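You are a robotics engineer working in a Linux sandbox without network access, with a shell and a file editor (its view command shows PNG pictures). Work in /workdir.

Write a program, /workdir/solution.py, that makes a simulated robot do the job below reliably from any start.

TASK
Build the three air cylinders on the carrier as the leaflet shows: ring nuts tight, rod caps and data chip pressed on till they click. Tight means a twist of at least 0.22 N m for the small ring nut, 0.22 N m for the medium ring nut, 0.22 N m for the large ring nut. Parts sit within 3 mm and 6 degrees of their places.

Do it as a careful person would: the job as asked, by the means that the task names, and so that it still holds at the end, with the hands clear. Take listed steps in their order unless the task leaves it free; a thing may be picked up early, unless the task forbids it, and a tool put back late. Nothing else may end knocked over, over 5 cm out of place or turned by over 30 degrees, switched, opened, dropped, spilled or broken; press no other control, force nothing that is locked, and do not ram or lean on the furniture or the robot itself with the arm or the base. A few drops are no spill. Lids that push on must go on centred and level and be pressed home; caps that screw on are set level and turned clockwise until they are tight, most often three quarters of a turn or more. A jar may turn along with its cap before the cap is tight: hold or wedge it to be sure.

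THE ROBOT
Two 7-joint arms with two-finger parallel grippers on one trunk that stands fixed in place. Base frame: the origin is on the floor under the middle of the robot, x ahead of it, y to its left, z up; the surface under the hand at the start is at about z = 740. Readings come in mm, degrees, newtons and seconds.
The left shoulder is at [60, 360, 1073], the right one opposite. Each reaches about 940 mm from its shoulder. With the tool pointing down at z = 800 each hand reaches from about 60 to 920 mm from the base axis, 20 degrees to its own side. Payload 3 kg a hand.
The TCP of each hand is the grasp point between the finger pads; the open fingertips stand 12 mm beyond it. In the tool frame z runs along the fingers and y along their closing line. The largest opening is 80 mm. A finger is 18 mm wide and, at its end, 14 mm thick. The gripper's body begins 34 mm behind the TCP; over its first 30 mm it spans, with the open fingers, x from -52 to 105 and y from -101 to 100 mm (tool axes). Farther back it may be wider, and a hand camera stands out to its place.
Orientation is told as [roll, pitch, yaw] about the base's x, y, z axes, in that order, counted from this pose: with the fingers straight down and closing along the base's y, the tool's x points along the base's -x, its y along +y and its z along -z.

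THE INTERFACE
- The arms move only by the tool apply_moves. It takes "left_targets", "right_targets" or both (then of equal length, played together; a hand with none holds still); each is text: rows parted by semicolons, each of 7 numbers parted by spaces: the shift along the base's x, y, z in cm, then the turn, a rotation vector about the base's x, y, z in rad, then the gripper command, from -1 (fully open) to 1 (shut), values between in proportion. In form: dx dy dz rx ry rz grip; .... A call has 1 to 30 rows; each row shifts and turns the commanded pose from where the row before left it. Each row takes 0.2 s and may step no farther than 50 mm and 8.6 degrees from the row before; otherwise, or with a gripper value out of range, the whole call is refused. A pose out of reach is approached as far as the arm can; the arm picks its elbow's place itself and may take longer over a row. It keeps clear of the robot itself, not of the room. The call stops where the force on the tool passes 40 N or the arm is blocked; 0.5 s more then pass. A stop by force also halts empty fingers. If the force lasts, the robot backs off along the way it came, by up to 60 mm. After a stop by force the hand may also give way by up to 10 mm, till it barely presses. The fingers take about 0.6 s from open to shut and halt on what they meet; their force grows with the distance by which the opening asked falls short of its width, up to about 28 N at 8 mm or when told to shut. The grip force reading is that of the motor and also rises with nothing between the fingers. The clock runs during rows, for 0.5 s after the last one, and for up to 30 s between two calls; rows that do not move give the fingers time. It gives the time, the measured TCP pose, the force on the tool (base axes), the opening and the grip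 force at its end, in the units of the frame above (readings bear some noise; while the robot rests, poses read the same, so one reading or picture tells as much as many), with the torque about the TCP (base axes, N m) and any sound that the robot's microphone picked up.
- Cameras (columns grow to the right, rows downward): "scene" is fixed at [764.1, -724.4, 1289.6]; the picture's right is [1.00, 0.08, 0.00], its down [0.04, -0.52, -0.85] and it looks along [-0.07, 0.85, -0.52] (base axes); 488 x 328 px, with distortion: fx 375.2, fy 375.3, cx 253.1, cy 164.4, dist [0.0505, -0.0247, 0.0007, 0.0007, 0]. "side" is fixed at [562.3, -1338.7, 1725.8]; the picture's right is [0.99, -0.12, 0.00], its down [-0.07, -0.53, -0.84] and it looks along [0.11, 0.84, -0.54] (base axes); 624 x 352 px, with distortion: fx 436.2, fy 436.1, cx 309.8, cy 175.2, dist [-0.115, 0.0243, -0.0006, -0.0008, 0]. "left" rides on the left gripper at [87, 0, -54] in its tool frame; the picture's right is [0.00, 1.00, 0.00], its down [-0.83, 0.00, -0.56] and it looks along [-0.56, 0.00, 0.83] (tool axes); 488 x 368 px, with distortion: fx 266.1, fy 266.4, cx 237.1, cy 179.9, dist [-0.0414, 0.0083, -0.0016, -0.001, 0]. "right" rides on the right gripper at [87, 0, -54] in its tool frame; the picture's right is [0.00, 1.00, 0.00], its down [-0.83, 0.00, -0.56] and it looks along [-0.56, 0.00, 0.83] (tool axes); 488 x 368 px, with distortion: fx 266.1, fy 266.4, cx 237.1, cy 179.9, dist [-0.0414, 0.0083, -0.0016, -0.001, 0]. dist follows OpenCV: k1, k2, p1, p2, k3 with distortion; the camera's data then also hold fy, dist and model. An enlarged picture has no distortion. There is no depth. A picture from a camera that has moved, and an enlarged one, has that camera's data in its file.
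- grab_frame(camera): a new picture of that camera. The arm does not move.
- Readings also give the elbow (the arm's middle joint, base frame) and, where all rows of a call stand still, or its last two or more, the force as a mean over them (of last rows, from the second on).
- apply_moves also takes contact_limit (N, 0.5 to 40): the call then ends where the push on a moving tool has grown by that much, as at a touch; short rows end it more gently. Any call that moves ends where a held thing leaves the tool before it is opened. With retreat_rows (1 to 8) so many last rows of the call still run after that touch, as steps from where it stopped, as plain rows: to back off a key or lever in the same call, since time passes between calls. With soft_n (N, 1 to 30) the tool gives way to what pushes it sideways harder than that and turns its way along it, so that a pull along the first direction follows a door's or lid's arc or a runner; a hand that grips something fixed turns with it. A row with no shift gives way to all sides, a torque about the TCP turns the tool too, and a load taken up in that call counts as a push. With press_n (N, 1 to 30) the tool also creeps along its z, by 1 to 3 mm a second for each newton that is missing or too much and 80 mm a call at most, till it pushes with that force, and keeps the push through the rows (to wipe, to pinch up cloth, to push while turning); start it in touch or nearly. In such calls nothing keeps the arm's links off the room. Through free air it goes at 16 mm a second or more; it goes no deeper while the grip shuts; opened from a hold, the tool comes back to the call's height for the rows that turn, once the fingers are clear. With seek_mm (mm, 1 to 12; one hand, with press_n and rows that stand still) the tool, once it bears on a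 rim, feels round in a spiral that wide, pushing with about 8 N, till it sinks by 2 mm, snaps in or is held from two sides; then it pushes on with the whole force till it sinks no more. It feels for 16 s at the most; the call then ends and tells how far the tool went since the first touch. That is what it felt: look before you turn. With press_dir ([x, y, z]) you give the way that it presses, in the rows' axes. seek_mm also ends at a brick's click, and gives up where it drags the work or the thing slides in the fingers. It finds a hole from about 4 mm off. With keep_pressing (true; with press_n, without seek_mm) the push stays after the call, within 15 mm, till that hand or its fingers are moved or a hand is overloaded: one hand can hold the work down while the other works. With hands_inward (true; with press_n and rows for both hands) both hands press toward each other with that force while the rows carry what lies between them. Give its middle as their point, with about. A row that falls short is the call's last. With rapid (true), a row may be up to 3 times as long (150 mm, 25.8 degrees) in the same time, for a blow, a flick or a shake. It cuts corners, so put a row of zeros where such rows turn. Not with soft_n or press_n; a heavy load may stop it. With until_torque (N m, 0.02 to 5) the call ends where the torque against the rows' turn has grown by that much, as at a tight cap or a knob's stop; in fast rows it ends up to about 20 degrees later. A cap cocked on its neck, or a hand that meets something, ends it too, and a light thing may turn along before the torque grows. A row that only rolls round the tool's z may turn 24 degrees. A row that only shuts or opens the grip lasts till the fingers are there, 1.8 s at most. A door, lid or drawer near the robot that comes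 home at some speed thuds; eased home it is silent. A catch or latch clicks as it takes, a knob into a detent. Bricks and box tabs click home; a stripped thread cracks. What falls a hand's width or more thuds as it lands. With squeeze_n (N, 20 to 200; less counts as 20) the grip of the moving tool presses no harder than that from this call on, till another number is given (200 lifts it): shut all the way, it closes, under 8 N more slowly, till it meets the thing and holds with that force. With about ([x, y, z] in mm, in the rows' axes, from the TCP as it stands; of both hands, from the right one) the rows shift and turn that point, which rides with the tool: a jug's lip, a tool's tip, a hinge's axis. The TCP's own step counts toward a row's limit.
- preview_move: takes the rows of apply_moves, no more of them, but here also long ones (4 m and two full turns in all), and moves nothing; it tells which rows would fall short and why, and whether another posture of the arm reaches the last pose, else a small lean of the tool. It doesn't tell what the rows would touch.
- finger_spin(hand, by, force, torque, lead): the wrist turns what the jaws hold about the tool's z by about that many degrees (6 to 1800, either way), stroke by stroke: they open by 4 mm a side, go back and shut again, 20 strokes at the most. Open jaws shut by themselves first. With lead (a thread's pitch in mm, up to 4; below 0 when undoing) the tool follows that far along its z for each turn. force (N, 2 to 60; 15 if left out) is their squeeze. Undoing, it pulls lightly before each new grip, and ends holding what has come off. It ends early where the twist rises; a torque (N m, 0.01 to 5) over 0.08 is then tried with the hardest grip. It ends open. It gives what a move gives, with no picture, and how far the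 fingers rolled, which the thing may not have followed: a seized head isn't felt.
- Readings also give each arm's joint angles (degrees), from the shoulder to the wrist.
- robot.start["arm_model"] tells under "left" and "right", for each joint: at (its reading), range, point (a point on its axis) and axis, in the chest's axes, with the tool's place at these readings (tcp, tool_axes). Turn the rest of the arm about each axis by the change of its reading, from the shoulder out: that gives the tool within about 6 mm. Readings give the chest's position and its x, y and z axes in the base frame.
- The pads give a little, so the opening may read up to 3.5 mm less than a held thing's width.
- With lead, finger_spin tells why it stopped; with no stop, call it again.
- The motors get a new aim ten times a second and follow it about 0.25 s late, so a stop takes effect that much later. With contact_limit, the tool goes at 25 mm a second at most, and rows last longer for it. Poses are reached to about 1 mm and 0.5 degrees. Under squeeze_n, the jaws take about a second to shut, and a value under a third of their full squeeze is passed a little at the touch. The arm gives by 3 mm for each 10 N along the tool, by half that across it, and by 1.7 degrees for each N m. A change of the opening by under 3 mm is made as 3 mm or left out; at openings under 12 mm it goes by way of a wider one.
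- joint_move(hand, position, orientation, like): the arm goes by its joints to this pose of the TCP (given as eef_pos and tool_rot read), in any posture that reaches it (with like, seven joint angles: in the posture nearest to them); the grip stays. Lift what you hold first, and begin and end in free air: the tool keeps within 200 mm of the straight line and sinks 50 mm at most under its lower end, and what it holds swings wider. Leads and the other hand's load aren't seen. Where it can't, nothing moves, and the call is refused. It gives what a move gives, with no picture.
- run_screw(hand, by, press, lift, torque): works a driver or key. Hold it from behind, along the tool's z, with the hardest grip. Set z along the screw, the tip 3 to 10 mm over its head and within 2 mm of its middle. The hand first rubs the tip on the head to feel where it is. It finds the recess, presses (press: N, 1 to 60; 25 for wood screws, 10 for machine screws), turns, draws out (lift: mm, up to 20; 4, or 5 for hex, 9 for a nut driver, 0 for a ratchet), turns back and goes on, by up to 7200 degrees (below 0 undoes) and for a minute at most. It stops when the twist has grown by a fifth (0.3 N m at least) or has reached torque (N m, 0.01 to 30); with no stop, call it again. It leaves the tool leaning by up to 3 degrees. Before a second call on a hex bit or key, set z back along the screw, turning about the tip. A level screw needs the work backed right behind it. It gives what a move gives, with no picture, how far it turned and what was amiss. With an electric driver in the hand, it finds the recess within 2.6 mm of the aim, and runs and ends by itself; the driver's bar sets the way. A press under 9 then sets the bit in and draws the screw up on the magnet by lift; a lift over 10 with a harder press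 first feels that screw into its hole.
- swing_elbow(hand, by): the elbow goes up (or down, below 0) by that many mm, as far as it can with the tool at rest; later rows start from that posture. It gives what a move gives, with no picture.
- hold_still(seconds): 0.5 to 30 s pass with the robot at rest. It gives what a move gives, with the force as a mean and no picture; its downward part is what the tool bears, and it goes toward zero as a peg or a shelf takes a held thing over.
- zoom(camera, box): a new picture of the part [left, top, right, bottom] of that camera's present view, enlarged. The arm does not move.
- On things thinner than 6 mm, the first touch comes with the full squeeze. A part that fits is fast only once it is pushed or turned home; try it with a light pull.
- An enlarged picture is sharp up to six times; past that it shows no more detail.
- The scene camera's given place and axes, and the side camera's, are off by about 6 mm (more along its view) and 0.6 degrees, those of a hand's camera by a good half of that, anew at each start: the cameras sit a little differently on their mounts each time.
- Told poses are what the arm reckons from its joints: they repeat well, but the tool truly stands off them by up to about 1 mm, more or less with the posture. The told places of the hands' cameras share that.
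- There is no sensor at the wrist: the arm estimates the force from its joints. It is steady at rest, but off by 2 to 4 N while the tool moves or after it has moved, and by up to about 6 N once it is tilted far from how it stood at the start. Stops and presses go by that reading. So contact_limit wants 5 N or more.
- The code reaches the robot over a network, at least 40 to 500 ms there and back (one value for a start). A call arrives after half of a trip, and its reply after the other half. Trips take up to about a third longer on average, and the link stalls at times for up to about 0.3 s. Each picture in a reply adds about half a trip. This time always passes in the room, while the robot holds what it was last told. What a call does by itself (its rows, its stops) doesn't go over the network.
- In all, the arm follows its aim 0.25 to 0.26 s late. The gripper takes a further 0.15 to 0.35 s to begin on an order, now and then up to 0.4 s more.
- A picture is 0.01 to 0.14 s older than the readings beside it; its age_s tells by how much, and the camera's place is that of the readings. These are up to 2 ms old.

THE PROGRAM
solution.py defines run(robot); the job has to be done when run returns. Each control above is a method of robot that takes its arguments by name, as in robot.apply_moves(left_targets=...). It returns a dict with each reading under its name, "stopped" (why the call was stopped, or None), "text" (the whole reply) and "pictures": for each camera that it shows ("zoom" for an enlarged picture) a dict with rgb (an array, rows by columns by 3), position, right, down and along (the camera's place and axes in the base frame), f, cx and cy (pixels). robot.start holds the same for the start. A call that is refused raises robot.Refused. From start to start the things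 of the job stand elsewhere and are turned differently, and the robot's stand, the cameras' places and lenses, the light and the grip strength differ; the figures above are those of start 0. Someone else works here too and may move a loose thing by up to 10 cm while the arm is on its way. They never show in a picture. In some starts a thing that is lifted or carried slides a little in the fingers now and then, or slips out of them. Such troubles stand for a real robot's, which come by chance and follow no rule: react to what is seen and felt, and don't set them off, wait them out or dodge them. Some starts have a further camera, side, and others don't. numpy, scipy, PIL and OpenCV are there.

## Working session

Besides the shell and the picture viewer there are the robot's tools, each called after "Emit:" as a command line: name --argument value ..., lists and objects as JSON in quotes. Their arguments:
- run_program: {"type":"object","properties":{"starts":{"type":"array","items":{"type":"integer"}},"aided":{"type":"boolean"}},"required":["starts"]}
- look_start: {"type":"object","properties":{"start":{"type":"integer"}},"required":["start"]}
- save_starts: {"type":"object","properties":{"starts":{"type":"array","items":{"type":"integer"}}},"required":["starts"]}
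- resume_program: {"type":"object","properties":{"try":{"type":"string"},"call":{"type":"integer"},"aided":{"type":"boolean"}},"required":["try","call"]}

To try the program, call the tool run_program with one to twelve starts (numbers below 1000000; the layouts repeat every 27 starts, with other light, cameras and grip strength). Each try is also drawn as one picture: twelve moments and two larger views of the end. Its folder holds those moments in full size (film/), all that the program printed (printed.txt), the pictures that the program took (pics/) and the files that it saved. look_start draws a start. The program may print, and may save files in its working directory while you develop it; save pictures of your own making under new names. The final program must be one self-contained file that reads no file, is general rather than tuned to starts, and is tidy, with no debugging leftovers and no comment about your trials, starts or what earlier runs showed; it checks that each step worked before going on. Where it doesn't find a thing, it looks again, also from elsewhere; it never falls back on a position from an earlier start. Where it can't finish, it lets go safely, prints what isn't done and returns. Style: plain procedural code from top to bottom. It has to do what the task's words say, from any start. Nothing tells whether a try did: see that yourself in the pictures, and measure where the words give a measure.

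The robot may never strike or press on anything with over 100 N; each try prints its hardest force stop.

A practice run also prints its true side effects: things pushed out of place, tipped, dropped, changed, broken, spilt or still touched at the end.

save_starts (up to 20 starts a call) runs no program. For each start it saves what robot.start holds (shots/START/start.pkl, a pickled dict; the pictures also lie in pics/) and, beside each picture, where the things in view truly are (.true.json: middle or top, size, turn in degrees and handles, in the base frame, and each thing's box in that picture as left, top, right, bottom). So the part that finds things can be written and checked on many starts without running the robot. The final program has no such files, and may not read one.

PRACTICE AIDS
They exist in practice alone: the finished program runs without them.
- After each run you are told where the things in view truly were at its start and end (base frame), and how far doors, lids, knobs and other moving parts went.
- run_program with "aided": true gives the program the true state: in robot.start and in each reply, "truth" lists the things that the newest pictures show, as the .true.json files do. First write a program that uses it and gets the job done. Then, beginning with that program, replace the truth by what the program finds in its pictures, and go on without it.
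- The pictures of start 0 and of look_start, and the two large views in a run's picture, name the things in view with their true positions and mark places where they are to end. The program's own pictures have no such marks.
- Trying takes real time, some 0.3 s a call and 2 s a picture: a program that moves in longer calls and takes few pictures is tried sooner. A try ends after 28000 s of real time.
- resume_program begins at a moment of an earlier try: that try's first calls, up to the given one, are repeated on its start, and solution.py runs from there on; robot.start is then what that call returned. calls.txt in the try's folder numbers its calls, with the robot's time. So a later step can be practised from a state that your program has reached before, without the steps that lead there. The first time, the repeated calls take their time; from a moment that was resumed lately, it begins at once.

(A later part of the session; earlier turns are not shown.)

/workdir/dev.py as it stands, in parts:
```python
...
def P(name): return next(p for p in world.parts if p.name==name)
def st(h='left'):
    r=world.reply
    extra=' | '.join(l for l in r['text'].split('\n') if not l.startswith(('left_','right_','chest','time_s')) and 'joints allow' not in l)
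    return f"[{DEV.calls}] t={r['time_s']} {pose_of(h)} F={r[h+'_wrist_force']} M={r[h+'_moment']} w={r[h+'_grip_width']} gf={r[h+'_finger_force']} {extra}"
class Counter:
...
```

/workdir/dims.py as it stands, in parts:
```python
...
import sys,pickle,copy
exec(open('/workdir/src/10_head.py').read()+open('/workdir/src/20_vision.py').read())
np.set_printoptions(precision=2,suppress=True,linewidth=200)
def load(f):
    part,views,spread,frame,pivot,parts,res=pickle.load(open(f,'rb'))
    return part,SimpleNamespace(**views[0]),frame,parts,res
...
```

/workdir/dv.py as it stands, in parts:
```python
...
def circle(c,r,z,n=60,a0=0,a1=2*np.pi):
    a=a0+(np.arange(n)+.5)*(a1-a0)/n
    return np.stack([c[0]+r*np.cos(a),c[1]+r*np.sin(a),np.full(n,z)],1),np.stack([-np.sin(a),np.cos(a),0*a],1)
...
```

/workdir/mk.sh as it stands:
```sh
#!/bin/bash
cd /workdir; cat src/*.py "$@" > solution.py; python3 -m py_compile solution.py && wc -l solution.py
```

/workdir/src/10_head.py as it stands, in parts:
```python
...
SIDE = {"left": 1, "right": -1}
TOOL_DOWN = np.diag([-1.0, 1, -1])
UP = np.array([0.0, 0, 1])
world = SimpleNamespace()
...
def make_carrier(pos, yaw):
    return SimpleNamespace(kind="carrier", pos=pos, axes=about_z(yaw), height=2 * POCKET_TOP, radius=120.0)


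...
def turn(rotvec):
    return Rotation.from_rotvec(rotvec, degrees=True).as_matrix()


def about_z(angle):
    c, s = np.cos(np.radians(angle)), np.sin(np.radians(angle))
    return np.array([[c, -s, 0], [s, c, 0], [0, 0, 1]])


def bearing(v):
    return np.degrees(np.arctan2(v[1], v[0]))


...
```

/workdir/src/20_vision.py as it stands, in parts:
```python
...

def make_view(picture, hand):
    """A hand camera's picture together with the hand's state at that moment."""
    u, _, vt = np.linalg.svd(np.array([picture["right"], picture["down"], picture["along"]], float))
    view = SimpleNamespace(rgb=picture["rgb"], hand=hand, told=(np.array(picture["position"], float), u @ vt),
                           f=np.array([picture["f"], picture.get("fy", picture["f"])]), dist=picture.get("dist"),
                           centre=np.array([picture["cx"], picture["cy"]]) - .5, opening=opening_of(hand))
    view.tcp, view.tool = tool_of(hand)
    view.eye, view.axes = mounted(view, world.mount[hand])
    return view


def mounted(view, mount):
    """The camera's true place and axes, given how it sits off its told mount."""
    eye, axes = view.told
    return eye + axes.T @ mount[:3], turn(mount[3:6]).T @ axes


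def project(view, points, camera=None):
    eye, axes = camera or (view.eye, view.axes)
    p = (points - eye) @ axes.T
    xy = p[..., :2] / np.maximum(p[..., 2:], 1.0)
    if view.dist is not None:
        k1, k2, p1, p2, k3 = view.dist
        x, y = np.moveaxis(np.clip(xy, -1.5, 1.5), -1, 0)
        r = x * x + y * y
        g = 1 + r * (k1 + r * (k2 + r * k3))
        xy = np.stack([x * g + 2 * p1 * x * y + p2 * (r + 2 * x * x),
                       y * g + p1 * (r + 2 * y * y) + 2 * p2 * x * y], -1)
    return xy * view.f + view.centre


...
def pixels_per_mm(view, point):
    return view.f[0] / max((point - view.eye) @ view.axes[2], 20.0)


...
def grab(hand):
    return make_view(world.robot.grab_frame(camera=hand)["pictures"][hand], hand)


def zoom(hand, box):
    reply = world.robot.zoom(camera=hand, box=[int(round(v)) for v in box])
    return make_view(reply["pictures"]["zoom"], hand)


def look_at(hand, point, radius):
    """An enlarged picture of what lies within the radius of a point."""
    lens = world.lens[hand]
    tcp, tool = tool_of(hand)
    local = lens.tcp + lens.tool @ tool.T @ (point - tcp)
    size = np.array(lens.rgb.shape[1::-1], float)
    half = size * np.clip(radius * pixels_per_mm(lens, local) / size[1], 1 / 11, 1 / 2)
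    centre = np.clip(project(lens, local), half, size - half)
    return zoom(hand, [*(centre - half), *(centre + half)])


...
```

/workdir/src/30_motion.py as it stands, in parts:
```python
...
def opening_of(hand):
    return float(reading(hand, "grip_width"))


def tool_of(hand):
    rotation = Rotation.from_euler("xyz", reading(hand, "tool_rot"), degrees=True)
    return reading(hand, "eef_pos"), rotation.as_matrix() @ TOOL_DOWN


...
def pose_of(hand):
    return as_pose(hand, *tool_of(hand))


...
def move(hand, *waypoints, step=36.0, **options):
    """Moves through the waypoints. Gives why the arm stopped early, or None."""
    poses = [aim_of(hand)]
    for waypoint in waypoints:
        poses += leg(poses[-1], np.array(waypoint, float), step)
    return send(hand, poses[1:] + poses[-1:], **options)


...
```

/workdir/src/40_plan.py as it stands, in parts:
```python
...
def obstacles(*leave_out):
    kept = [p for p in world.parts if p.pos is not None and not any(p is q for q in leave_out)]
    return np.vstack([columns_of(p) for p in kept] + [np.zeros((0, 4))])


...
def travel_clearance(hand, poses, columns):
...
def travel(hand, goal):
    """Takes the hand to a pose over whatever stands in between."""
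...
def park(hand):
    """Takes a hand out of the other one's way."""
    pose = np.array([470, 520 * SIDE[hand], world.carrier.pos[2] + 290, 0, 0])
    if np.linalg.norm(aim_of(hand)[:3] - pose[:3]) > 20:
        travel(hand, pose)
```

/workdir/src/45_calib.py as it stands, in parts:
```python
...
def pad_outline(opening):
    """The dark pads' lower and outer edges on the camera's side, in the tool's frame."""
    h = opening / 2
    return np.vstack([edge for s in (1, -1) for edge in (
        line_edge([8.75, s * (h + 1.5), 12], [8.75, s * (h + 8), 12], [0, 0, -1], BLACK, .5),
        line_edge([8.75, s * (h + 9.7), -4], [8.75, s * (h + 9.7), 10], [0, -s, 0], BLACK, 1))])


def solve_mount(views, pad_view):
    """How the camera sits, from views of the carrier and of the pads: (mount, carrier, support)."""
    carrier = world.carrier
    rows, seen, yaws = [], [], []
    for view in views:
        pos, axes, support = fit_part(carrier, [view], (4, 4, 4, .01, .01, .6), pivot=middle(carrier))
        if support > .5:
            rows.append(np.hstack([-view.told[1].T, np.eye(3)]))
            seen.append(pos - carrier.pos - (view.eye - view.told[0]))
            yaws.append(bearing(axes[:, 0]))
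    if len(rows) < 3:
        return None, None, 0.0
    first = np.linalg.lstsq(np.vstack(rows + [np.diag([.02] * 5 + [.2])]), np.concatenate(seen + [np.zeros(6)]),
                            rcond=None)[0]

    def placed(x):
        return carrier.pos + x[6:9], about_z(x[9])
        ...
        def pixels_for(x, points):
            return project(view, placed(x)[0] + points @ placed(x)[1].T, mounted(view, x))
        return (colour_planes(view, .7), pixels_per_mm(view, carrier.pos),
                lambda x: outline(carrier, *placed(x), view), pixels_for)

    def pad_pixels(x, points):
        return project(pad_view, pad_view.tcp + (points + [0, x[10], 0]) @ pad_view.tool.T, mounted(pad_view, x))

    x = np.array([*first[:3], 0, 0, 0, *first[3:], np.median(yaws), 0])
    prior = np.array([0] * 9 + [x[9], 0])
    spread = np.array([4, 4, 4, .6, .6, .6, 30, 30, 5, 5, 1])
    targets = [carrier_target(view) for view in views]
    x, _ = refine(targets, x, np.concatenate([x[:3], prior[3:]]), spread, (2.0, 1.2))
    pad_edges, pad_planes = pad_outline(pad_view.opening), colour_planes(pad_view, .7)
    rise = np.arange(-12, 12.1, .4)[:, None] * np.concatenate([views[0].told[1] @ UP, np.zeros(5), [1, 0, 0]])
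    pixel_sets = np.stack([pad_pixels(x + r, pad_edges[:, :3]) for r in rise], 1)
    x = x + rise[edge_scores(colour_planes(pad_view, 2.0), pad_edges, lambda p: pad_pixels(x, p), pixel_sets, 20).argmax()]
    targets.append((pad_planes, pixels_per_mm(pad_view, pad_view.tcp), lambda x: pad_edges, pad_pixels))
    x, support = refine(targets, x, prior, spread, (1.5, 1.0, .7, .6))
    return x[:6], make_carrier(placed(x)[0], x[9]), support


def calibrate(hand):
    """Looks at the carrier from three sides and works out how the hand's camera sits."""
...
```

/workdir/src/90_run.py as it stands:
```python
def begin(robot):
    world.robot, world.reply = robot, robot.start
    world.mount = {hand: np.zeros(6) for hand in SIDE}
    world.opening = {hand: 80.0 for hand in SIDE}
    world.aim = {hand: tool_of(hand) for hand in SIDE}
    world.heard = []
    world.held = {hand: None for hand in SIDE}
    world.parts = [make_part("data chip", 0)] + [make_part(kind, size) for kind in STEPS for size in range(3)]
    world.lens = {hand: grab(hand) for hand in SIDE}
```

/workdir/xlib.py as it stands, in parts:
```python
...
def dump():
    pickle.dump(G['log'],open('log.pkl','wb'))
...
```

Emit:
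resume_program --try "008_start0" --call 21

```text
start 0: the program ran to its end; ended at 287 s after 133 calls; force stops 0; side effects: none; picture: runs/009_start0/film.png
truly, at the start (base frame, mm): small barrel middle [730.0, 349.0, 771.0], turned -114.0 degrees; small piston middle [665.0, -43.0, 788.0], turned -95.0 degrees; small spring middle [735.0, 577.0, 757.0], turned -88.0 degrees; small guide bush middle [759.0, 526.0, 751.0], turned -73.0 degrees; medium barrel middle [810.0, -78.0, 771.0], turned -101.0 degrees; medium piston middle [574.0, 393.0, 788.0], turned -87.0 degrees; medium spring middle [611.0, -137.0, 757.0], turned -117.0 degrees; medium guide bush middle [844.0, 375.0, 751.0], turned -64.0 degrees; large barrel middle [730.0, -55.0, 771.0], turned -71.0 degrees; large piston middle [615.0, 301.0, 788.0], turned -109.0 degrees; large spring middle [574.0, -81.0, 757.0], turned -110.0 degrees; large guide bush middle [828.0, 451.0, 751.0], turned -91.0 degrees; small ring nut middle [796.0, -169.0, 748.0], turned -102.0 degrees; small rod cap middle [683.0, -194.0, 748.0], turned -94.0 degrees; medium ring nut middle [659.0, 550.0, 748.0], turned -84.0 degrees; medium rod cap middle [790.0, -250.0, 748.0], turned -113.0 degrees
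truly, at the end (base frame, mm): small barrel middle [730.0, 349.0, 771.0], turned -114.0 degrees; small piston middle [665.0, -43.0, 788.0], turned -95.0 degrees; small spring middle [735.0, 577.0, 757.0], turned -88.0 degrees; small guide bush middle [759.0, 526.0, 751.0], turned -73.0 degrees; medium barrel middle [810.0, -78.0, 771.0], turned -101.0 degrees; medium piston middle [574.0, 393.0, 788.0], turned -87.0 degrees; medium spring middle [611.0, -137.0, 757.0], turned -117.0 degrees; medium guide bush middle [844.0, 375.0, 751.0], turned -64.0 degrees; large barrel middle [730.0, -55.0, 771.0], turned -71.0 degrees; large piston middle [615.0, 301.0, 788.0], turned -109.0 degrees; large spring middle [574.0, -81.0, 757.0], turned -110.0 degrees; large guide bush middle [828.0, 451.0, 751.0], turned -91.0 degrees; small ring nut middle [796.0, -169.0, 748.0], turned -102.0 degrees; small rod cap middle [683.0, -194.0, 748.0], turned -94.0 degrees; medium ring nut middle [659.0, 550.0, 748.0], turned -84.0 degrees; medium rod cap middle [790.0, -250.0, 748.0], turned -113.0 degrees
right 15 15.95 [23] t=50.4 [600.1  28.8 754.6  -0.1   0. ] F=[1.1, 1.8, -0.8] M=[-0.2, 0.15, -0.04] w=0.0 gf=18.0 
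right 14 14.65 [24] t=51.6 [600.3  29.1 753.3  -0.1   0.1] F=[0.5, 0.7, -1.1] M=[-0.04, 0.18, -0.13] w=0.0 gf=18.3 
right 13 13.65 [25] t=52.8 [600.1  29.1 752.3  -0.1   0.1] F=[1.6, 1.1, -1.6] M=[-0.06, 0.3, -0.13] w=0.0 gf=18.0 
right 12 13.55 [26] t=54.0 [600.1  29.1 752.2  -0.1   0. ] F=[1.2, 1.1, 0.7] M=[-0.11, 0.3, -0.11] w=0.0 gf=17.8 
right 11 13.55 [27] t=55.3 [600.1  29.1 752.2  -0.1   0. ] F=[0.6, 0.4, 3.0] M=[-0.11, 0.34, -0.12] w=0.0 gf=18.1 
right 10 13.55 [28] t=57.5 [600.2  29.1 752.2  -0.1   0. ] F=[-2.5, -3.5, 9.9] M=[-0.16, 0.41, -0.1] w=0.0 gf=18.1 
left 15 15.05 [86] t=164.2 [639.9 210.4 753.7  -0.    0. ] F=[0.3, -1.4, -0.7] M=[0.07, 0.11, 0.11] w=0.0 gf=22.0 
left 14 14.15 [87] t=165.4 [639.9 210.  752.8   0.    0. ] F=[0.5, -1.1, -0.8] M=[-0.02, 0.08, 0.03] w=0.0 gf=22.6 
left 13 13.65 [88] t=166.7 [640.1 210.1 752.3  -0.    0. ] F=[0.9, -1.0, 0.2] M=[0.01, 0.12, 0.1] w=0.0 gf=21.8 
left 12 13.65 [89] t=167.9 [640.1 210.1 752.3  -0.    0. ] F=[-0.7, -0.6, 3.9] M=[0.02, 0.14, 0.09] w=0.0 gf=22.5 
left 11 13.65 [90] t=169.1 [640.1 210.1 752.3  -0.    0. ] F=[-1.7, -0.2, 6.2] M=[0.02, 0.15, 0.11] w=0.0 gf=22.2 
left 10 13.65 [91] t=170.4 [640.1 210.1 752.3  -0.    0. ] F=[-2.6, 0.0, 8.4] M=[0.04, 0.18, 0.09] w=0.0 gf=22.0
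```

```bash
cd /workdir && cat > off.py <<'EOF'
import sys,pickle,json,glob,copy,time
exec(''.join(open(f).read() for f in sorted(glob.glob('/workdir/src/*.py'))))
np.set_printoptions(precision=2,suppress=True,linewidth=200)
def load_state(path):
    d,_,_=pickle.load(open('/workdir/runs/'+path,'rb')); vars(world).update(d)
def disk_view(path,hand,opening=44.):
    j=json.load(open(path[:-4]+'.json')); j['rgb']=cv2.imread(path)[:,:,::-1].copy()
    u,_,vt=np.linalg.svd(np.array([j['right'],j['down'],j['along']],float)); A=u@vt; e=np.array(j['position'],float)
    L=world.lens[hand]
    v=SimpleNamespace(rgb=j['rgb'],hand=hand,told=(e,A),f=np.array([j['f'],j.get('fy',j['f'])]),dist=j.get('dist'),centre=np.array([j['cx'],j['cy']])-.5,opening=opening)
    v.tool=A.T@L.told[1]@L.tool; v.tcp=e+A.T@L.told[1]@(L.tcp-L.told[0])
    v.eye,v.axes=mounted(v,world.mount[hand]); return v
def draw(view,pts,col=(0,255,0),im=None,scale=1):
    if im is None: im=cv2.resize(np.ascontiguousarray(view.rgb[:,:,::-1]),None,fx=scale,fy=scale,interpolation=cv2.INTER_CUBIC)
    for u,v in (project(view,pts)+.5)*scale-.5: cv2.circle(im,(int(u*16),int(v*16)),12,col,-1,cv2.LINE_AA,4)
    return im
EOF
ls runs/008_start0/pics | grep zoom.png | head -12; cat runs/008_start0/pics/005_zoom.json; echo
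python3 - <<'EOF'
exec(open('/workdir/off.py').read())
load_state('008_start0/state_cal.pkl')
fs=sorted(glob.glob('/workdir/runs/008_start0/pics/*zoom.png'))[:11]
ims=[]
for h,f in (('left',fs[2]),('right',fs[8])):
    v=disk_view(f,h); print(h,v.tcp,(v.eye-v.tcp)@v.tool,(v.told[0]-v.tcp)@v.tool, v.axes@v.tool)
    ims.append(draw(v,v.tcp+pad_outline(44)[:,:3]@v.tool.T,scale=2))
cv2.imwrite('/workdir/tmp/m.jpg',np.vstack(ims))
EOF
```

```text
006_zoom.png
007_zoom.png
008_zoom.png
010_zoom.png
012_zoom.png
015_zoom.png
016_zoom.png
021_zoom.png
022_zoom.png
024_zoom.png
027_zoom.png
031_zoom.png

left [730.3  160.01 885.3 ] [ 89.08  -1.77 -56.53] [ 87.6  -0.5 -54.5] [[-0.    1.    0.01]
 [-0.83  0.   -0.56]
 [-0.56 -0.01  0.83]]
right [680.3   74.22 884.4 ] [ 80.29   0.89 -46.58] [ 86.7   0.3 -52.9] [[-0.    1.    0.01]
 [-0.83 -0.   -0.56]
 [-0.56 -0.01  0.83]]cat: runs/008_start0/pics/005_zoom.json: No such file or directory
```

View /workdir/tmp/m.jpg

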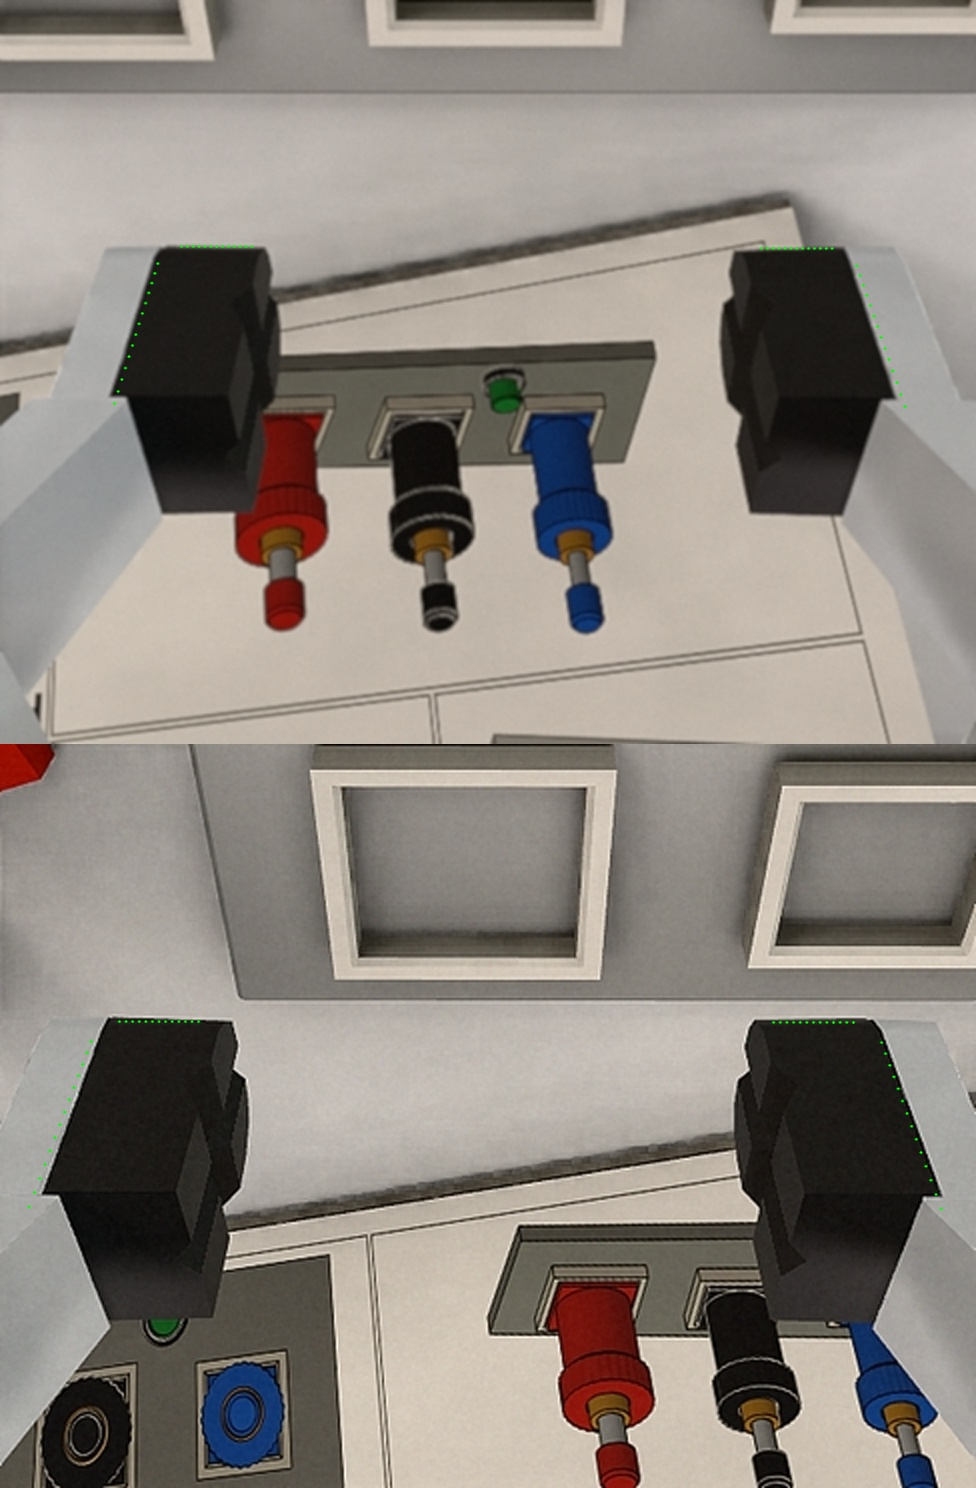

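```bash
cd /workdir && python3 - <<'EOF'
exec(open('/workdir/off.py').read())
out,parts,mount,carrier=pickle.load(open('runs/009_start0/views.pkl','rb'))
for h in ('left','right'):
    a=np.array([[*((v['told'][0]-v['tcp'])@v['tool']),*Rotation.from_matrix(v['told'][1]@v['tool']).as_euler('xyz',degrees=True)] for n,v in out if v['hand']==h])
    print(h,len(a),a.mean(0),a.std(0)); print(a[:5])
for s in (0,1,2):
    S=pickle.load(open(f'shots/{s}/start.pkl','rb'))
    for h in ('left','right'):
        p=S['pictures'][h]; tool=Rotation.from_euler('xyz',S[h+'_tool_rot'],degrees=True).as_matrix()@TOOL_DOWN
        print(s,h,(np.array(p['position'])-S[h+'_eef_pos'])@tool,S[h+'_eef_pos'],S[h+'_tool_rot'],p['along'])
print(S.keys())
L=pickle.load(open('runs/005_start0/log.pkl','rb')); print(type(L),len(L)); 
e=L[5]; print(type(e), e.keys() if hasattr(e,'keys') else [type(x) for x in e])
EOF
sed -n 1,40p xlib.py
```

```text
left 30 [ 86.9   -0.15 -54.28  -0.01  34.17 -90.01] [0.43 0.56 0.13 0.1  0.06 0.03]
[[ 87.16  -0.66 -54.25  -0.1   34.18 -90.01]
 [ 87.26  -0.27 -54.3   -0.04  34.09 -89.98]
 [ 87.3   -0.32 -54.3   -0.03  34.08 -89.98]
 [ 87.03  -0.67 -54.55  -0.01  34.07 -90.01]
 [ 87.19  -0.27 -54.4   -0.02  34.08 -90.05]]
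right 27 [ 86.62   0.03 -53.05   0.    34.17 -90.  ] [0.21 0.19 0.16 0.1  0.05 0.06]
[[ 86.7    0.09 -53.3   -0.04  34.14 -90.02]
 [ 86.53   0.4  -53.15  -0.03  34.11 -90.02]
 [ 86.55   0.16 -53.05   0.06  34.09 -89.98]
 [ 86.5   -0.06 -53.15   0.07  34.08 -89.97]
 [ 86.35  -0.06 -53.2    0.03  34.08 -90.  ]]
0 left [ 87.5  -0.5 -54.5] [625.0, 311.9, 1041.4] [0.0, 0.0, 0.0] [ 0.56 -0.   -0.83]
0 right [ 86.7   0.4 -52.9] [500.6, -166.1, 1074.2] [0.0, 0.0, 0.0] [ 0.56 -0.   -0.83]
1 left [ 86.6  -0.5 -54.1] [604.1, 255.7, 989.9] [0.0, 0.0, 0.0] [ 0.56  0.   -0.83]
1 right [ 86.9   0.3 -53.1] [592.1, -203.4, 1047.7] [0.0, 0.0, 0.0] [ 0.56  0.   -0.83]
2 left [ 87.3   0.3 -54.2] [651.3, 213.6, 1042.4] [0.0, 0.0, 0.0] [ 0.56  0.   -0.83]
2 right [ 86.3  -0.1 -53.1] [567.3, -265.5, 1081.1] [0.0, 0.0, 0.0] [ 0.56  0.   -0.83]
dict_keys(['stopped', 'text', 'time_s', 'left_eef_pos', 'left_tool_rot', 'left_wrist_force', 'left_moment', 'left_grip_width', 'left_finger_force', 'left_joint angles', 'left_elbow', 'right_eef_pos', 'right_tool_rot', 'right_wrist_force', 'right_moment', 'right_grip_width', 'right_finger_force', 'right_joint angles', 'right_elbow', 'chest position', 'chest axes', 'pictures', 'arm_model'])
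<class 'list'> 62
<class 'dict'> dict_keys(['position', 'right', 'down', 'along', 'f', 'cx', 'cy', 'age_s', 'rgb', 'tag', 'cam', 'box', 'reading'])
import numpy as np, cv2, pickle, time
from scipy.spatial.transform import Rotation as Rot
R0=np.diag([-1.,1,-1])
G={}
def orient(yaw=0,tilt=0,heading=0):
    h=np.radians(heading)
    return (Rot.from_rotvec(np.radians(tilt)*np.array([np.sin(h),-np.cos(h),0]))*Rot.from_euler('z',yaw,degrees=True)).as_matrix()@R0
def init(robot):
    G['robot']=robot; G['r']=robot.start; G['grip']={'left':-1,'right':-1}; G['log']=[]
def pose(h):
    r=G['r']; return np.array(r[h+'_eef_pos'],float), Rot.from_euler('xyz',r[h+'_tool_rot'],degrees=True).as_matrix()@R0
def brief(h):
    r=G['r']; return ' '.join(f"{k}={r[h+'_'+k]}" for k in ('eef_pos','tool_rot','wrist_force','moment','grip_width','finger_force','joint angles'))+f" t={r['time_s']} stop={r['stopped']} "+' | '.join(l for l in r['text'].split('\n') if not l.startswith(('left','right','chest','time_s')))
def rows(h,rs,**kw):
    txt='; '.join(' '.join(f'{v:.5f}' for v in r) for r in rs)
    G['r']=G['robot'].apply_moves(**{h+'_targets':txt},**kw); return G['r']
def gripv(w): return 1-w/40
def move(h,p=None,R=None,w=None,step=40,astep=8,still=0,**kw):
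    p0,Ra=pose(h)
    p=p0 if p is None else np.array(p,float); R=Ra if R is None else R
    if w is not None: G['grip'][h]=gripv(w)
    rv=Rot.from_matrix(R@Ra.T).as_rotvec(); d=p-p0
    n=max(1,int(np.ceil(max(np.linalg.norm(d)/step,np.degrees(np.linalg.norm(rv))/astep))))
    rs=[[*(d/n/10),*(rv/n),G['grip'][h]]]*n+[[0]*6+[G['grip'][h]]]*still
    for i in range(0,len(rs),30):
        r=rows(h,rs[i:i+30],**kw)
        if r['stopped']: break
    return r
def snap(cam,box=None,tag=''):
    rb=G['robot']
    r=rb.grab_frame(camera=cam) if box is None else rb.zoom(camera=cam,box=[int(v) for v in box])
    p=dict(list(r['pictures'].values())[0]); p['tag']=tag; p['cam']=cam; p['box']=box
    p['reading']={k:v for k,v in G['r'].items() if k not in('pictures','text')}
    G['log'].append(p); return p
def dump():
    pickle.dump(G['log'],open('log.pkl','wb'))
def proj(p,P):
    P=np.asarray(P,float)-np.array(p['position'])
    x=P@np.array(p['right']); y=P@np.array(p['down']); z=P@np.array(p['along'])
    x=x/z; y=y/z
```

```bash
cd /workdir && python3 - <<'EOF'
exec(open('/workdir/off.py').read())
out,parts,mount,carrier=pickle.load(open('runs/009_start0/views.pkl','rb'))
for h in ('left','right'):
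    V=[v for n,v in out if v['hand']==h]
    d=np.array([v['told'][0]-v['tcp']-v['tool']@[87,0,-54] for v in V])
    for v,x in zip(V,d): print(h,v['tcp'],round(bearing(v['tool'][:,1])-90),x)
    A=np.vstack([np.hstack([v['tool'],np.eye(3)[:,:2]]) for v in V]); b=np.concatenate([v['told'][0]-v['tcp'] for v in V])
    s=np.linalg.lstsq(A,b,rcond=None)[0]; print(s,(A@s-b).reshape(-1,3).std(0))
EOF
```

```text
left [619.4 138.4 798.3] -21 [-0.39 -0.56  0.25]
left [615.2 300.4 859.5] -6 [-0.29 -0.24  0.3 ]
left [729.9 348.6 825.6] -1 [-0.31 -0.32  0.3 ]
left [843.7 375.3 798.7] 1 [-0.02 -0.67  0.55]
left [573.7 392.7 859.6] 4 [-0.17 -0.28  0.4 ]
left [827.2 450.7 799. ] 7 [-0.21 -0.27  0.  ]
left [759.  525.4 799. ] 13 [-0.48 -0.14  0.1 ]
left [658.9 550.1 799.1] 18 [-0.31 -0.48  0.56]
left [837.8 540.4 798. ] 13 [-0.09 -0.25  0.3 ]
left [735.2 577.3 798.5] 18 [-0.42 -0.17  0.3 ]
left [619.7 140.  798.4] -101 [-0.68 -0.48  0.35]
left [615.  301.8 859.1] -86 [-0.72 -1.2   0.4 ]
left [729.9 349.8 825.5] -81 [-0.54 -0.71  0.5 ]
left [843.6 375.8 798.3] -79 [-0.5  -0.8   0.25]
left [573.4 393.7 859.8] -76 [-0.6  -1.02  0.1 ]
left [827.5 451.1 798.6] -73 [-0.6  -0.59  0.3 ]
left [758.5 526.  799.1] -67 [-0.35 -0.89  0.2 ]
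left [658.8 550.2 798.8] -62 [-0.51 -0.76  0.3 ]
left [837.4 541.4 798.2] -67 [-0.42 -0.69  0.4 ]
left [734.6 577.2 798.9] -62 [-0.43 -0.17  0.3 ]
left [619.4 140.2 798.4] 58 [-0.22 -0.47  0.3 ]
left [614.5 302.7 859.7] 74 [-0.65 -0.03  0.26]
left [730.  350.1 825.5] 79 [-0.44  0.26  0.35]
left [843.4 376.5 798.3] 81 [-0.6   0.08  0.25]
left [573.3 394.2 859.5] 84 [-0.69  0.07  0.3 ]
left [827.3 451.9 798.5] 87 [-0.44  0.03  0.2 ]
left [758.3 526.4 799. ] -267 [-0.48  0.16  0.1 ]
left [658.3 550.7 798.1] -263 [-0.17  0.49  0.35]
left [837.6 541.5 799. ] -267 [-0.86 -0.35  0.15]
left [735.3 578.5 799.2] -262 [-1.16 -0.07  0.  ]
[ 86.61  -0.02 -54.28  -0.63  -0.36] [0.17 0.23 0.13]
right [ 681.9 -256.1  798.9] 9 [ 0.28  0.13 -0.7 ]
right [ 789.5 -249.5  798.9] 9 [ 0.4   0.47 -0.85]
right [ 682.4 -193.6  799.4] 15 [ 0.4   0.27 -0.95]
right [ 795.8 -168.6  798.9] 15 [ 0.5   0.07 -0.85]
right [ 610.7 -136.7  799.3] 22 [ 0.62  0.19 -0.8 ]
right [573.4 -80.4 799.3] 29 [ 0.39  0.25 -0.9 ]
right [807.5 -78.9 826.4] 21 [ 0.53  0.43 -0.95]
right [729.5 -54.3 826.5] 24 [ 0.52  0.18 -1.4 ]
right [664.1 -42.7 860.2] 28 [ 0.36  0.56 -1.1 ]
right [ 681.7 -256.3  799.1] 89 [ 0.19  0.4  -0.85]
right [ 790.1 -249.4  799. ] 89 [-0.29  0.49 -0.8 ]
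right [ 682.8 -194.   799.6] -265 [ 0.41  0.51 -1.1 ]
right [ 795.2 -169.   798.8] -265 [ 0.12  0.51 -0.8 ]
right [ 610.3 -136.8  798.7] -258 [-0.16  0.53 -1.  ]
right [573.5 -80.9 813.8] -252 [ 0.03  0.68 -0.85]
right [807.6 -78.8 826. ] -259 [-0.12  0.2  -0.89]
right [729.2 -55.  825.9] -256 [-0.02  0.22 -0.8 ]
right [664.2 -43.3 860.4] -252 [-0.23  0.62 -1.  ]
right [ 682.8 -256.7  800.4] -70 [ 0.06 -0.23 -0.85]
right [ 790.7 -249.2  800.4] -71 [ 0.24 -0.06 -1.15]
right [ 683.  -194.2  798.9] -65 [ 0.22 -0.2  -1.  ]
right [ 795.5 -169.2  798.8] -65 [ 0.13 -0.34 -1.  ]
right [ 611.  -137.7  798.1] -58 [ 0.2   0.27 -0.85]
right [573.6 -81.2 813.1] -52 [ 0.16 -0.06 -0.95]
right [808.  -78.8 825.4] -59 [-0.12 -0.07 -1.  ]
right [729.6 -54.8 826. ] -56 [-0.05 -0.17 -1.35]
right [664.4 -43.2 859.5] -53 [ 0.11 -0.25 -0.9 ]
[ 86.66  -0.04 -53.05   0.03   0.18] [0.16 0.16 0.16]
```

```bash
cd /workdir && python3 - <<'EOF'
p='/workdir/src/20_vision.py'; s=open(p).read()
a=s.index('def make_view'); b=s.index('def project')
s=s[:a]+'''def make_view(picture, hand):
    """A hand camera's picture together with the hand's state at that moment."""
    view = SimpleNamespace(rgb=picture["rgb"], hand=hand, opening=opening_of(hand), dist=picture.get("dist"),
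                           f=np.array([picture["f"], picture.get("fy", picture["f"])]),
                           centre=np.array([picture["cx"], picture["cy"]]) - .5)
    view.tcp, view.tool = tool_of(hand)
    view.eye, view.axes = mounted(view, world.mount[hand])
    return view


def told_mount(picture, hand):
    """The camera's place and rotation vector in the tool's frame, as the robot tells them."""
    tcp, tool = tool_of(hand)
    axes = np.array([picture["right"], picture["down"], picture["along"]], float)
    return np.concatenate([(picture["position"] - tcp) @ tool,
                           Rotation.from_matrix(tool.T @ axes.T).as_rotvec(degrees=True)])


def mounted(view, mount):
    return view.tcp + view.tool @ mount[:3], (view.tool @ turn(mount[3:6])).T


'''+s[b:]
s=s.replace('''    lens = world.lens[hand]
    tcp, tool = tool_of(hand)
    local = lens.tcp + lens.tool @ tool.T @ (point - tcp)
    size = np.array(lens.rgb.shape[1::-1], float)
    half = size * np.clip(radius * pixels_per_mm(lens, local) / size[1], 1 / 11, 1 / 2)
    centre = np.clip(project(lens, local), half, size - half)
''','''    whole = make_view(world.lens[hand], hand)
    size = np.array(whole.rgb.shape[1::-1], float)
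    half = size * np.clip(radius * pixels_per_mm(whole, point) / size[1], 1 / 11, 1 / 2)
    centre = np.clip(project(whole, point), half, size - half)
''')
open(p,'w').write(s)
p='/workdir/src/90_run.py'; s=open(p).read()
s=s.replace('''    world.mount = {hand: np.zeros(6) for hand in SIDE}
''','''    world.lens = {hand: robot.start["pictures"][hand] for hand in SIDE}
    world.mount = {hand: told_mount(world.lens[hand], hand) for hand in SIDE}
''').replace('''    world.lens = {hand: grab(hand) for hand in SIDE}
''','')
open(p,'w').write(s)
p='/workdir/src/45_calib.py'; s=open(p).read()
s=s.replace('''    carrier = world.carrier
    rows, seen, yaws = [], [], []''','''    carrier, told = world.carrier, world.mount[pad_view.hand]
    rows, seen, yaws = [], [], []''')
s=s.replace('''np.hstack([-view.told[1].T, np.eye(3)])''','np.hstack([-view.tool, np.eye(3)])').replace('''seen.append(pos - carrier.pos - (view.eye - view.told[0]))''','seen.append(pos - carrier.pos)')
s=s.replace('''    x = np.array([*first[:3], 0, 0, 0, *first[3:], np.median(yaws), 0])
    prior = np.array([0] * 9 + [x[9], 0])
''','''    prior = np.array([*told, 0, 0, 0, np.median(yaws), 0])
    x = prior + np.array([*first[:3], 0, 0, 0, *first[3:], 0, 0])
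''')
s=s.replace('''np.concatenate([views[0].told[1] @ UP, np.zeros(5), [1, 0, 0]])''','np.array([0, 0, -1, 0, 0, 0, 0, 0, 1, 0, 0])')
open(p,'w').write(s)
EOF
cat src/90_run.py; python3 - <<'EOF'
import pickle
S=pickle.load(open('/workdir/shots/0/start.pkl','rb'))
print({k:v for k,v in S['pictures']['left'].items() if k!='rgb'})
EOF
cat > x7.py <<'EOF'
_solve=solve_mount
def solve_mount(views,pad_view):
    pickle.dump(([vars(v) for v in views],vars(pad_view),world.mount[pad_view.hand]),open(f'cal_{pad_view.hand}.pkl','wb'))
    return _solve(views,pad_view)
def run(robot):
    t0=time.time()
    begin(Counter(robot))
    for t in robot.start['truth']:
        p=P(t['name']); p.pos=np.array([*t['centre'][:2],740.]); p.axes=about_z(t['yaw'])
    world.carrier=make_carrier(np.array([765.,160,740]),0)
    world.leaflet=SimpleNamespace(pos=np.array([870.,100,740]),axes=about_z(0))
    print(list(robot.zoom(camera='left',box=[0,0,488,368]).keys()))
    wide=[vars(make_view(world.lens[h],h)) for h in SIDE]; touch={}
    park('right')
    for h in SIDE:
        c=calibrate(h); print(h,world.mount[h],c.pos,bearing(c.axes[:,0]))
        world.opening[h]=0
        best=max(((travel_clearance(h,[np.array([x,y,790,w,0])],obstacles()),x,y,w) for x in (700,716) for y in (60,100,140) for w in (0,30,-30,60)))
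        print(best)
        if best[0]>12:
            travel(h,[716,best[2],768,best[3],0]); move(h,[716,best[2],762.5,best[3],0],step=1); print(st(h)); touch[h]=pose_of(h)[2]-24.2; print(h,'table by touch',touch[h])
            move(h,[716,best[2],800,best[3],0])
        world.opening[h]=80
        for x,y in (((640,470),(640,250)) if h=='left' else ((620,30),(620,-180))):
            travel(h,[x+70,y,1010,0,-20]); wide.append(vars(grab(h)))
        park(h)
    pickle.dump((wide,world.mount,touch,robot.start['truth']),open('wide.pkl','wb'))
    print('real',time.time()-t0,time.strftime('%X'))
EOF
./mk.sh dev.py x7.py
```

```text
def begin(robot):
    world.robot, world.reply = robot, robot.start
    world.lens = {hand: robot.start["pictures"][hand] for hand in SIDE}
    world.mount = {hand: told_mount(world.lens[hand], hand) for hand in SIDE}
    world.opening = {hand: 80.0 for hand in SIDE}
    world.aim = {hand: tool_of(hand) for hand in SIDE}
    world.heard = []
    world.held = {hand: None for hand in SIDE}
    world.parts = [make_part("data chip", 0)] + [make_part(kind, size) for kind in STEPS for size in range(3)]


{'position': array([ 537.5,  311.4, 1095.9]), 'right': array([-1.e-04,  1.e+00, -5.e-04]), 'down': array([8.279e-01, 3.000e-04, 5.609e-01]), 'along': array([ 5.609e-01, -3.000e-04, -8.279e-01]), 'f': 266.1, 'cx': 237.1, 'cy': 179.9, 'fy': 266.4, 'dist': array([-0.0414,  0.0083, -0.0016, -0.001 ,  0.    ]), 'model': 'radial', 'age_s': 0.027}
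1035 solution.py
```

Emit:
run_program --starts '[0,1,2,3]' --aided true

```text
start 0: the program ran to its end; ended at 77 s after 35 calls; force stops 0; side effects: none; picture: runs/010_start0/film.png
truly, at the start (base frame, mm): small barrel middle [730.0, 349.0, 771.0], turned -114.0 degrees; small piston middle [665.0, -43.0, 788.0], turned -95.0 degrees; small spring middle [735.0, 577.0, 757.0], turned -88.0 degrees; small guide bush middle [759.0, 526.0, 751.0], turned -73.0 degrees; medium barrel middle [810.0, -78.0, 771.0], turned -101.0 degrees; medium piston middle [574.0, 393.0, 788.0], turned -87.0 degrees; medium spring middle [611.0, -137.0, 757.0], turned -117.0 degrees; medium guide bush middle [844.0, 375.0, 751.0], turned -64.0 degrees; large barrel middle [730.0, -55.0, 771.0], turned -71.0 degrees; large piston middle [615.0, 301.0, 788.0], turned -109.0 degrees; large spring middle [574.0, -81.0, 757.0], turned -110.0 degrees; large guide bush middle [828.0, 451.0, 751.0], turned -91.0 degrees; small ring nut middle [796.0, -169.0, 748.0], turned -102.0 degrees; small rod cap middle [683.0, -194.0, 748.0], turned -94.0 degrees; medium ring nut middle [659.0, 550.0, 748.0], turned -84.0 degrees; medium rod cap middle [790.0, -250.0, 748.0], turned -113.0 degrees
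truly, at the end (base frame, mm): small barrel middle [730.0, 349.0, 771.0], turned -114.0 degrees; small piston middle [665.0, -43.0, 788.0], turned -95.0 degrees; small spring middle [735.0, 577.0, 757.0], turned -88.0 degrees; small guide bush middle [759.0, 526.0, 751.0], turned -73.0 degrees; medium barrel middle [810.0, -78.0, 771.0], turned -101.0 degrees; medium piston middle [574.0, 393.0, 788.0], turned -87.0 degrees; medium spring middle [611.0, -137.0, 757.0], turned -117.0 degrees; medium guide bush middle [844.0, 375.0, 751.0], turned -64.0 degrees; large barrel middle [730.0, -55.0, 771.0], turned -71.0 degrees; large piston middle [615.0, 301.0, 788.0], turned -109.0 degrees; large spring middle [574.0, -81.0, 757.0], turned -110.0 degrees; large guide bush middle [828.0, 451.0, 751.0], turned -91.0 degrees; small ring nut middle [796.0, -169.0, 748.0], turned -102.0 degrees; small rod cap middle [683.0, -194.0, 748.0], turned -94.0 degrees; medium ring nut middle [659.0, 550.0, 748.0], turned -84.0 degrees; medium rod cap middle [790.0, -250.0, 748.0], turned -113.0 degrees
['stopped', 'text', '0.95 times; it has an f, cx and cy of its own', 'truth', 'pictures']
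left [ 88.31  -1.46 -55.43 -26.46 -26.93  87.09] [765.93 160.45 738.08] 0.13174168482073093
(np.float64(25.0), 700, 100, 0)
[13] t=28.9 [715.8 100.1 764.3   0.1   0. ] F=[-0.1, -2.5, 0.5] M=[0.29, 0.06, 0.04] w=0.0 gf=22.0 
left table by touch 740.0999999999999
right [ 80.23   0.32 -46.47 -26.54 -27.01  87.22] [765.83 159.78 738.25] -0.12509353832801073
(np.float64(25.0), 700, 100, 0)
[28] t=65.9 [714.8  99.9 764.    0.1   0. ] F=[0.3, 0.0, 2.2] M=[-0.11, 0.45, -0.08] w=0.0 gf=21.8 
right table by touch 739.8
real 87.81481289863586 04:45:15

start 1: the program ran to its end; ended at 73 s after 35 calls; force stops 0; side effects: none; picture: runs/010_start1/film.png
truly, at the start (base frame, mm): small barrel middle [797.0, 371.0, 771.0], turned -75.0 degrees; small piston middle [610.0, -71.0, 788.0], turned -100.0 degrees; small spring middle [700.0, 429.0, 757.0], turned -96.0 degrees; small guide bush middle [600.0, 457.0, 751.0], turned -118.0 degrees; medium barrel middle [771.0, -36.0, 771.0], turned -98.0 degrees; medium piston middle [554.0, 277.0, 788.0], turned -56.0 degrees; medium spring middle [654.0, -66.0, 757.0], turned -61.0 degrees; medium guide bush middle [635.0, 366.0, 751.0], turned -66.0 degrees; large barrel middle [632.0, 37.0, 771.0], turned -83.0 degrees; large piston middle [721.0, 372.0, 788.0], turned -119.0 degrees; large spring middle [601.0, -178.0, 757.0], turned -119.0 degrees; large guide bush middle [830.0, 440.0, 751.0], turned -102.0 degrees; small ring nut middle [858.0, -120.0, 748.0], turned -54.0 degrees; small rod cap middle [553.0, -143.0, 748.0], turned -67.0 degrees; medium ring nut middle [602.0, 551.0, 748.0], turned -97.0 degrees; medium rod cap middle [813.0, -203.0, 748.0], turned -59.0 degrees
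truly, at the end (base frame, mm): small barrel middle [797.0, 371.0, 771.0], turned -75.0 degrees; small piston middle [610.0, -71.0, 788.0], turned -100.0 degrees; small spring middle [700.0, 429.0, 757.0], turned -96.0 degrees; small guide bush middle [600.0, 457.0, 751.0], turned -118.0 degrees; medium barrel middle [771.0, -36.0, 771.0], turned -98.0 degrees; medium piston middle [554.0, 277.0, 788.0], turned -56.0 degrees; medium spring middle [654.0, -66.0, 757.0], turned -61.0 degrees; medium guide bush middle [635.0, 366.0, 751.0], turned -66.0 degrees; large barrel middle [632.0, 37.0, 771.0], turned -83.0 degrees; large piston middle [721.0, 372.0, 788.0], turned -119.0 degrees; large spring middle [601.0, -178.0, 757.0], turned -119.0 degrees; large guide bush middle [830.0, 440.0, 751.0], turned -102.0 degrees; small ring nut middle [858.0, -120.0, 748.0], turned -54.0 degrees; small rod cap middle [553.0, -143.0, 748.0], turned -67.0 degrees; medium ring nut middle [602.0, 551.0, 748.0], turned -97.0 degrees; medium rod cap middle [813.0, -203.0, 748.0], turned -59.0 degrees
['stopped', 'text', '0.95 times; it has an f, cx and cy of its own', 'truth', 'pictures']
left [ 91.66   1.51 -50.6  -26.93 -27.43  86.7 ] [765.91 160.18 737.99] 0.1916047371156376
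(np.float64(25.0), 700, 100, 0)
[13] t=27.4 [715.9 100.2 764.2   0.    0.1] F=[-0.1, -1.4, 3.6] M=[0.04, 0.13, -0.16] w=0.0 gf=22.0 
left table by touch 740.0
right [ 86.51   2.45 -49.28 -26.87 -27.09  86.89] [766.14 159.34 738.1 ] -0.16572644404007178
(np.float64(25.0), 700, 100, 0)
[28] t=62.4 [715.2  99.5 764.1   0.1   0. ] F=[0.0, -1.1, 4.8] M=[-0.07, 0.21, 0.01] w=0.0 gf=21.6 
right table by touch 739.9
real 86.15680718421936 04:45:15

start 2: the program ran to its end; ended at 78 s after 35 calls; force stops 0; side effects: none; picture: runs/010_start2/film.png
truly, at the start (base frame, mm): small barrel middle [828.0, 378.0, 771.0], turned -71.0 degrees; small piston middle [583.0, 5.0, 788.0], turned -107.0 degrees; small spring middle [691.0, 492.0, 757.0], turned -100.0 degrees; small guide bush middle [627.0, 417.0, 751.0], turned -83.0 degrees; medium barrel middle [815.0, -77.0, 771.0], turned -108.0 degrees; medium piston middle [717.0, 324.0, 788.0], turned -83.0 degrees; medium spring middle [622.0, -157.0, 757.0], turned -77.0 degrees; medium guide bush middle [763.0, 444.0, 751.0], turned -95.0 degrees; large barrel middle [740.0, -70.0, 771.0], turned -87.0 degrees; large piston middle [643.0, 291.0, 788.0], turned -93.0 degrees; large spring middle [592.0, -70.0, 757.0], turned -75.0 degrees; large guide bush middle [911.0, 370.0, 751.0], turned -113.0 degrees; small ring nut middle [814.0, -184.0, 748.0], turned -84.0 degrees; small rod cap middle [722.0, -138.0, 748.0], turned -101.0 degrees; medium ring nut middle [650.0, 571.0, 748.0], turned -101.0 degrees; medium rod cap middle [705.0, -187.0, 748.0], turned -96.0 degrees
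truly, at the end (base frame, mm): small barrel middle [828.0, 378.0, 771.0], turned -71.0 degrees; small piston middle [583.0, 5.0, 788.0], turned -107.0 degrees; small spring middle [691.0, 492.0, 757.0], turned -100.0 degrees; small guide bush middle [627.0, 417.0, 751.0], turned -83.0 degrees; medium barrel middle [815.0, -77.0, 771.0], turned -108.0 degrees; medium piston middle [717.0, 324.0, 788.0], turned -83.0 degrees; medium spring middle [622.0, -157.0, 757.0], turned -77.0 degrees; medium guide bush middle [763.0, 444.0, 751.0], turned -95.0 degrees; large barrel middle [740.0, -70.0, 771.0], turned -87.0 degrees; large piston middle [643.0, 291.0, 788.0], turned -93.0 degrees; large spring middle [592.0, -70.0, 757.0], turned -75.0 degrees; large guide bush middle [911.0, 370.0, 751.0], turned -113.0 degrees; small ring nut middle [814.0, -184.0, 748.0], turned -84.0 degrees; small rod cap middle [722.0, -138.0, 748.0], turned -101.0 degrees; medium ring nut middle [650.0, 571.0, 748.0], turned -101.0 degrees; medium rod cap middle [705.0, -187.0, 748.0], turned -96.0 degrees
['stopped', 'text', '0.95 times; it has an f, cx and cy of its own', 'truth', 'pictures']
left [ 86.54   1.4  -53.58 -27.01 -26.72  86.62] [765.86 160.03 737.88] 0.05206028426552
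(np.float64(25.0), 700, 100, 0)
[13] t=28.4 [715.8 100.3 763.9   0.2  -0.1] F=[-0.9, 1.1, 5.2] M=[-0.08, 0.05, 0.12] w=0.0 gf=11.0 
left table by touch 739.6999999999999
right [ 82.98  -1.14 -50.18 -26.28 -26.88  87.25] [765.59 159.67 738.13] -0.08943353794917086
(np.float64(25.0), 700, 100, 0)
[28] t=66.2 [714.6  99.8 764.    0.1   0.1] F=[1.2, 1.7, 4.4] M=[0.02, -0.16, 0.16] w=0.0 gf=15.4 
right table by touch 739.8
real 85.22099184989929 04:45:14

start 3: the program ran to its end; ended at 84 s after 35 calls; force stops 0; side effects: none; picture: runs/010_start3/film.png
truly, at the start (base frame, mm): small barrel middle [893.0, 348.0, 771.0], turned -68.0 degrees; small piston middle [580.0, -14.0, 788.0], turned -92.0 degrees; small spring middle [766.0, 493.0, 757.0], turned -99.0 degrees; small guide bush middle [647.0, 449.0, 751.0], turned -97.0 degrees; medium barrel middle [803.0, -49.0, 771.0], turned -88.0 degrees; medium piston middle [647.0, 358.0, 788.0], turned -76.0 degrees; medium spring middle [673.0, -173.0, 757.0], turned -114.0 degrees; medium guide bush middle [711.0, 462.0, 751.0], turned -114.0 degrees; large barrel middle [715.0, -38.0, 771.0], turned -84.0 degrees; large piston middle [727.0, 376.0, 788.0], turned -90.0 degrees; large spring middle [570.0, -73.0, 757.0], turned -127.0 degrees; large guide bush middle [860.0, 427.0, 751.0], turned -90.0 degrees; small ring nut middle [795.0, -116.0, 748.0], turned -79.0 degrees; small rod cap middle [561.0, -161.0, 748.0], turned -120.0 degrees; medium ring nut middle [648.0, 588.0, 748.0], turned -67.0 degrees; medium rod cap middle [830.0, -269.0, 748.0], turned -55.0 degrees
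truly, at the end (base frame, mm): small barrel middle [893.0, 348.0, 771.0], turned -68.0 degrees; small piston middle [580.0, -14.0, 788.0], turned -92.0 degrees; small spring middle [766.0, 493.0, 757.0], turned -99.0 degrees; small guide bush middle [647.0, 449.0, 751.0], turned -97.0 degrees; medium barrel middle [803.0, -49.0, 771.0], turned -88.0 degrees; medium piston middle [647.0, 358.0, 788.0], turned -76.0 degrees; medium spring middle [673.0, -173.0, 757.0], turned -114.0 degrees; medium guide bush middle [711.0, 462.0, 751.0], turned -114.0 degrees; large barrel middle [715.0, -38.0, 771.0], turned -84.0 degrees; large piston middle [727.0, 376.0, 788.0], turned -90.0 degrees; large spring middle [570.0, -73.0, 757.0], turned -127.0 degrees; large guide bush middle [860.0, 427.0, 751.0], turned -90.0 degrees; small ring nut middle [795.0, -116.0, 748.0], turned -79.0 degrees; small rod cap middle [561.0, -161.0, 748.0], turned -120.0 degrees; medium ring nut middle [648.0, 588.0, 748.0], turned -67.0 degrees; large ring nut middle [704.0, -256.0, 748.0], turned -93.0 degrees
['stopped', 'text', '0.95 times; it has an f, cx and cy of its own', 'truth', 'pictures']
left [ 83.76   1.02 -46.16 -26.45 -26.35  86.93] [765.77 160.22 738.18] 0.23184009367419825
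(np.float64(22.0), 700, 100, 0)
[13] t=31.7 [715.7 100.2 764.1  -0.    0. ] F=[-1.4, -1.4, 2.3] M=[0.23, -0.04, -0.09] w=0.0 gf=31.1 
left table by touch 739.9
right [ 91.34  -1.45 -57.77 -26.77 -27.11  87.34] [765.64 159.61 737.63] -0.13101942042506193
(np.float64(22.0), 700, 100, 0)
[28] t=71.4 [715.5  99.4 763.9   0.1   0. ] F=[-0.1, -0.3, 2.3] M=[-0.1, -0.15, 0.01] w=0.0 gf=29.3 
right table by touch 739.6999999999999
real 93.15491986274719 04:45:19
```

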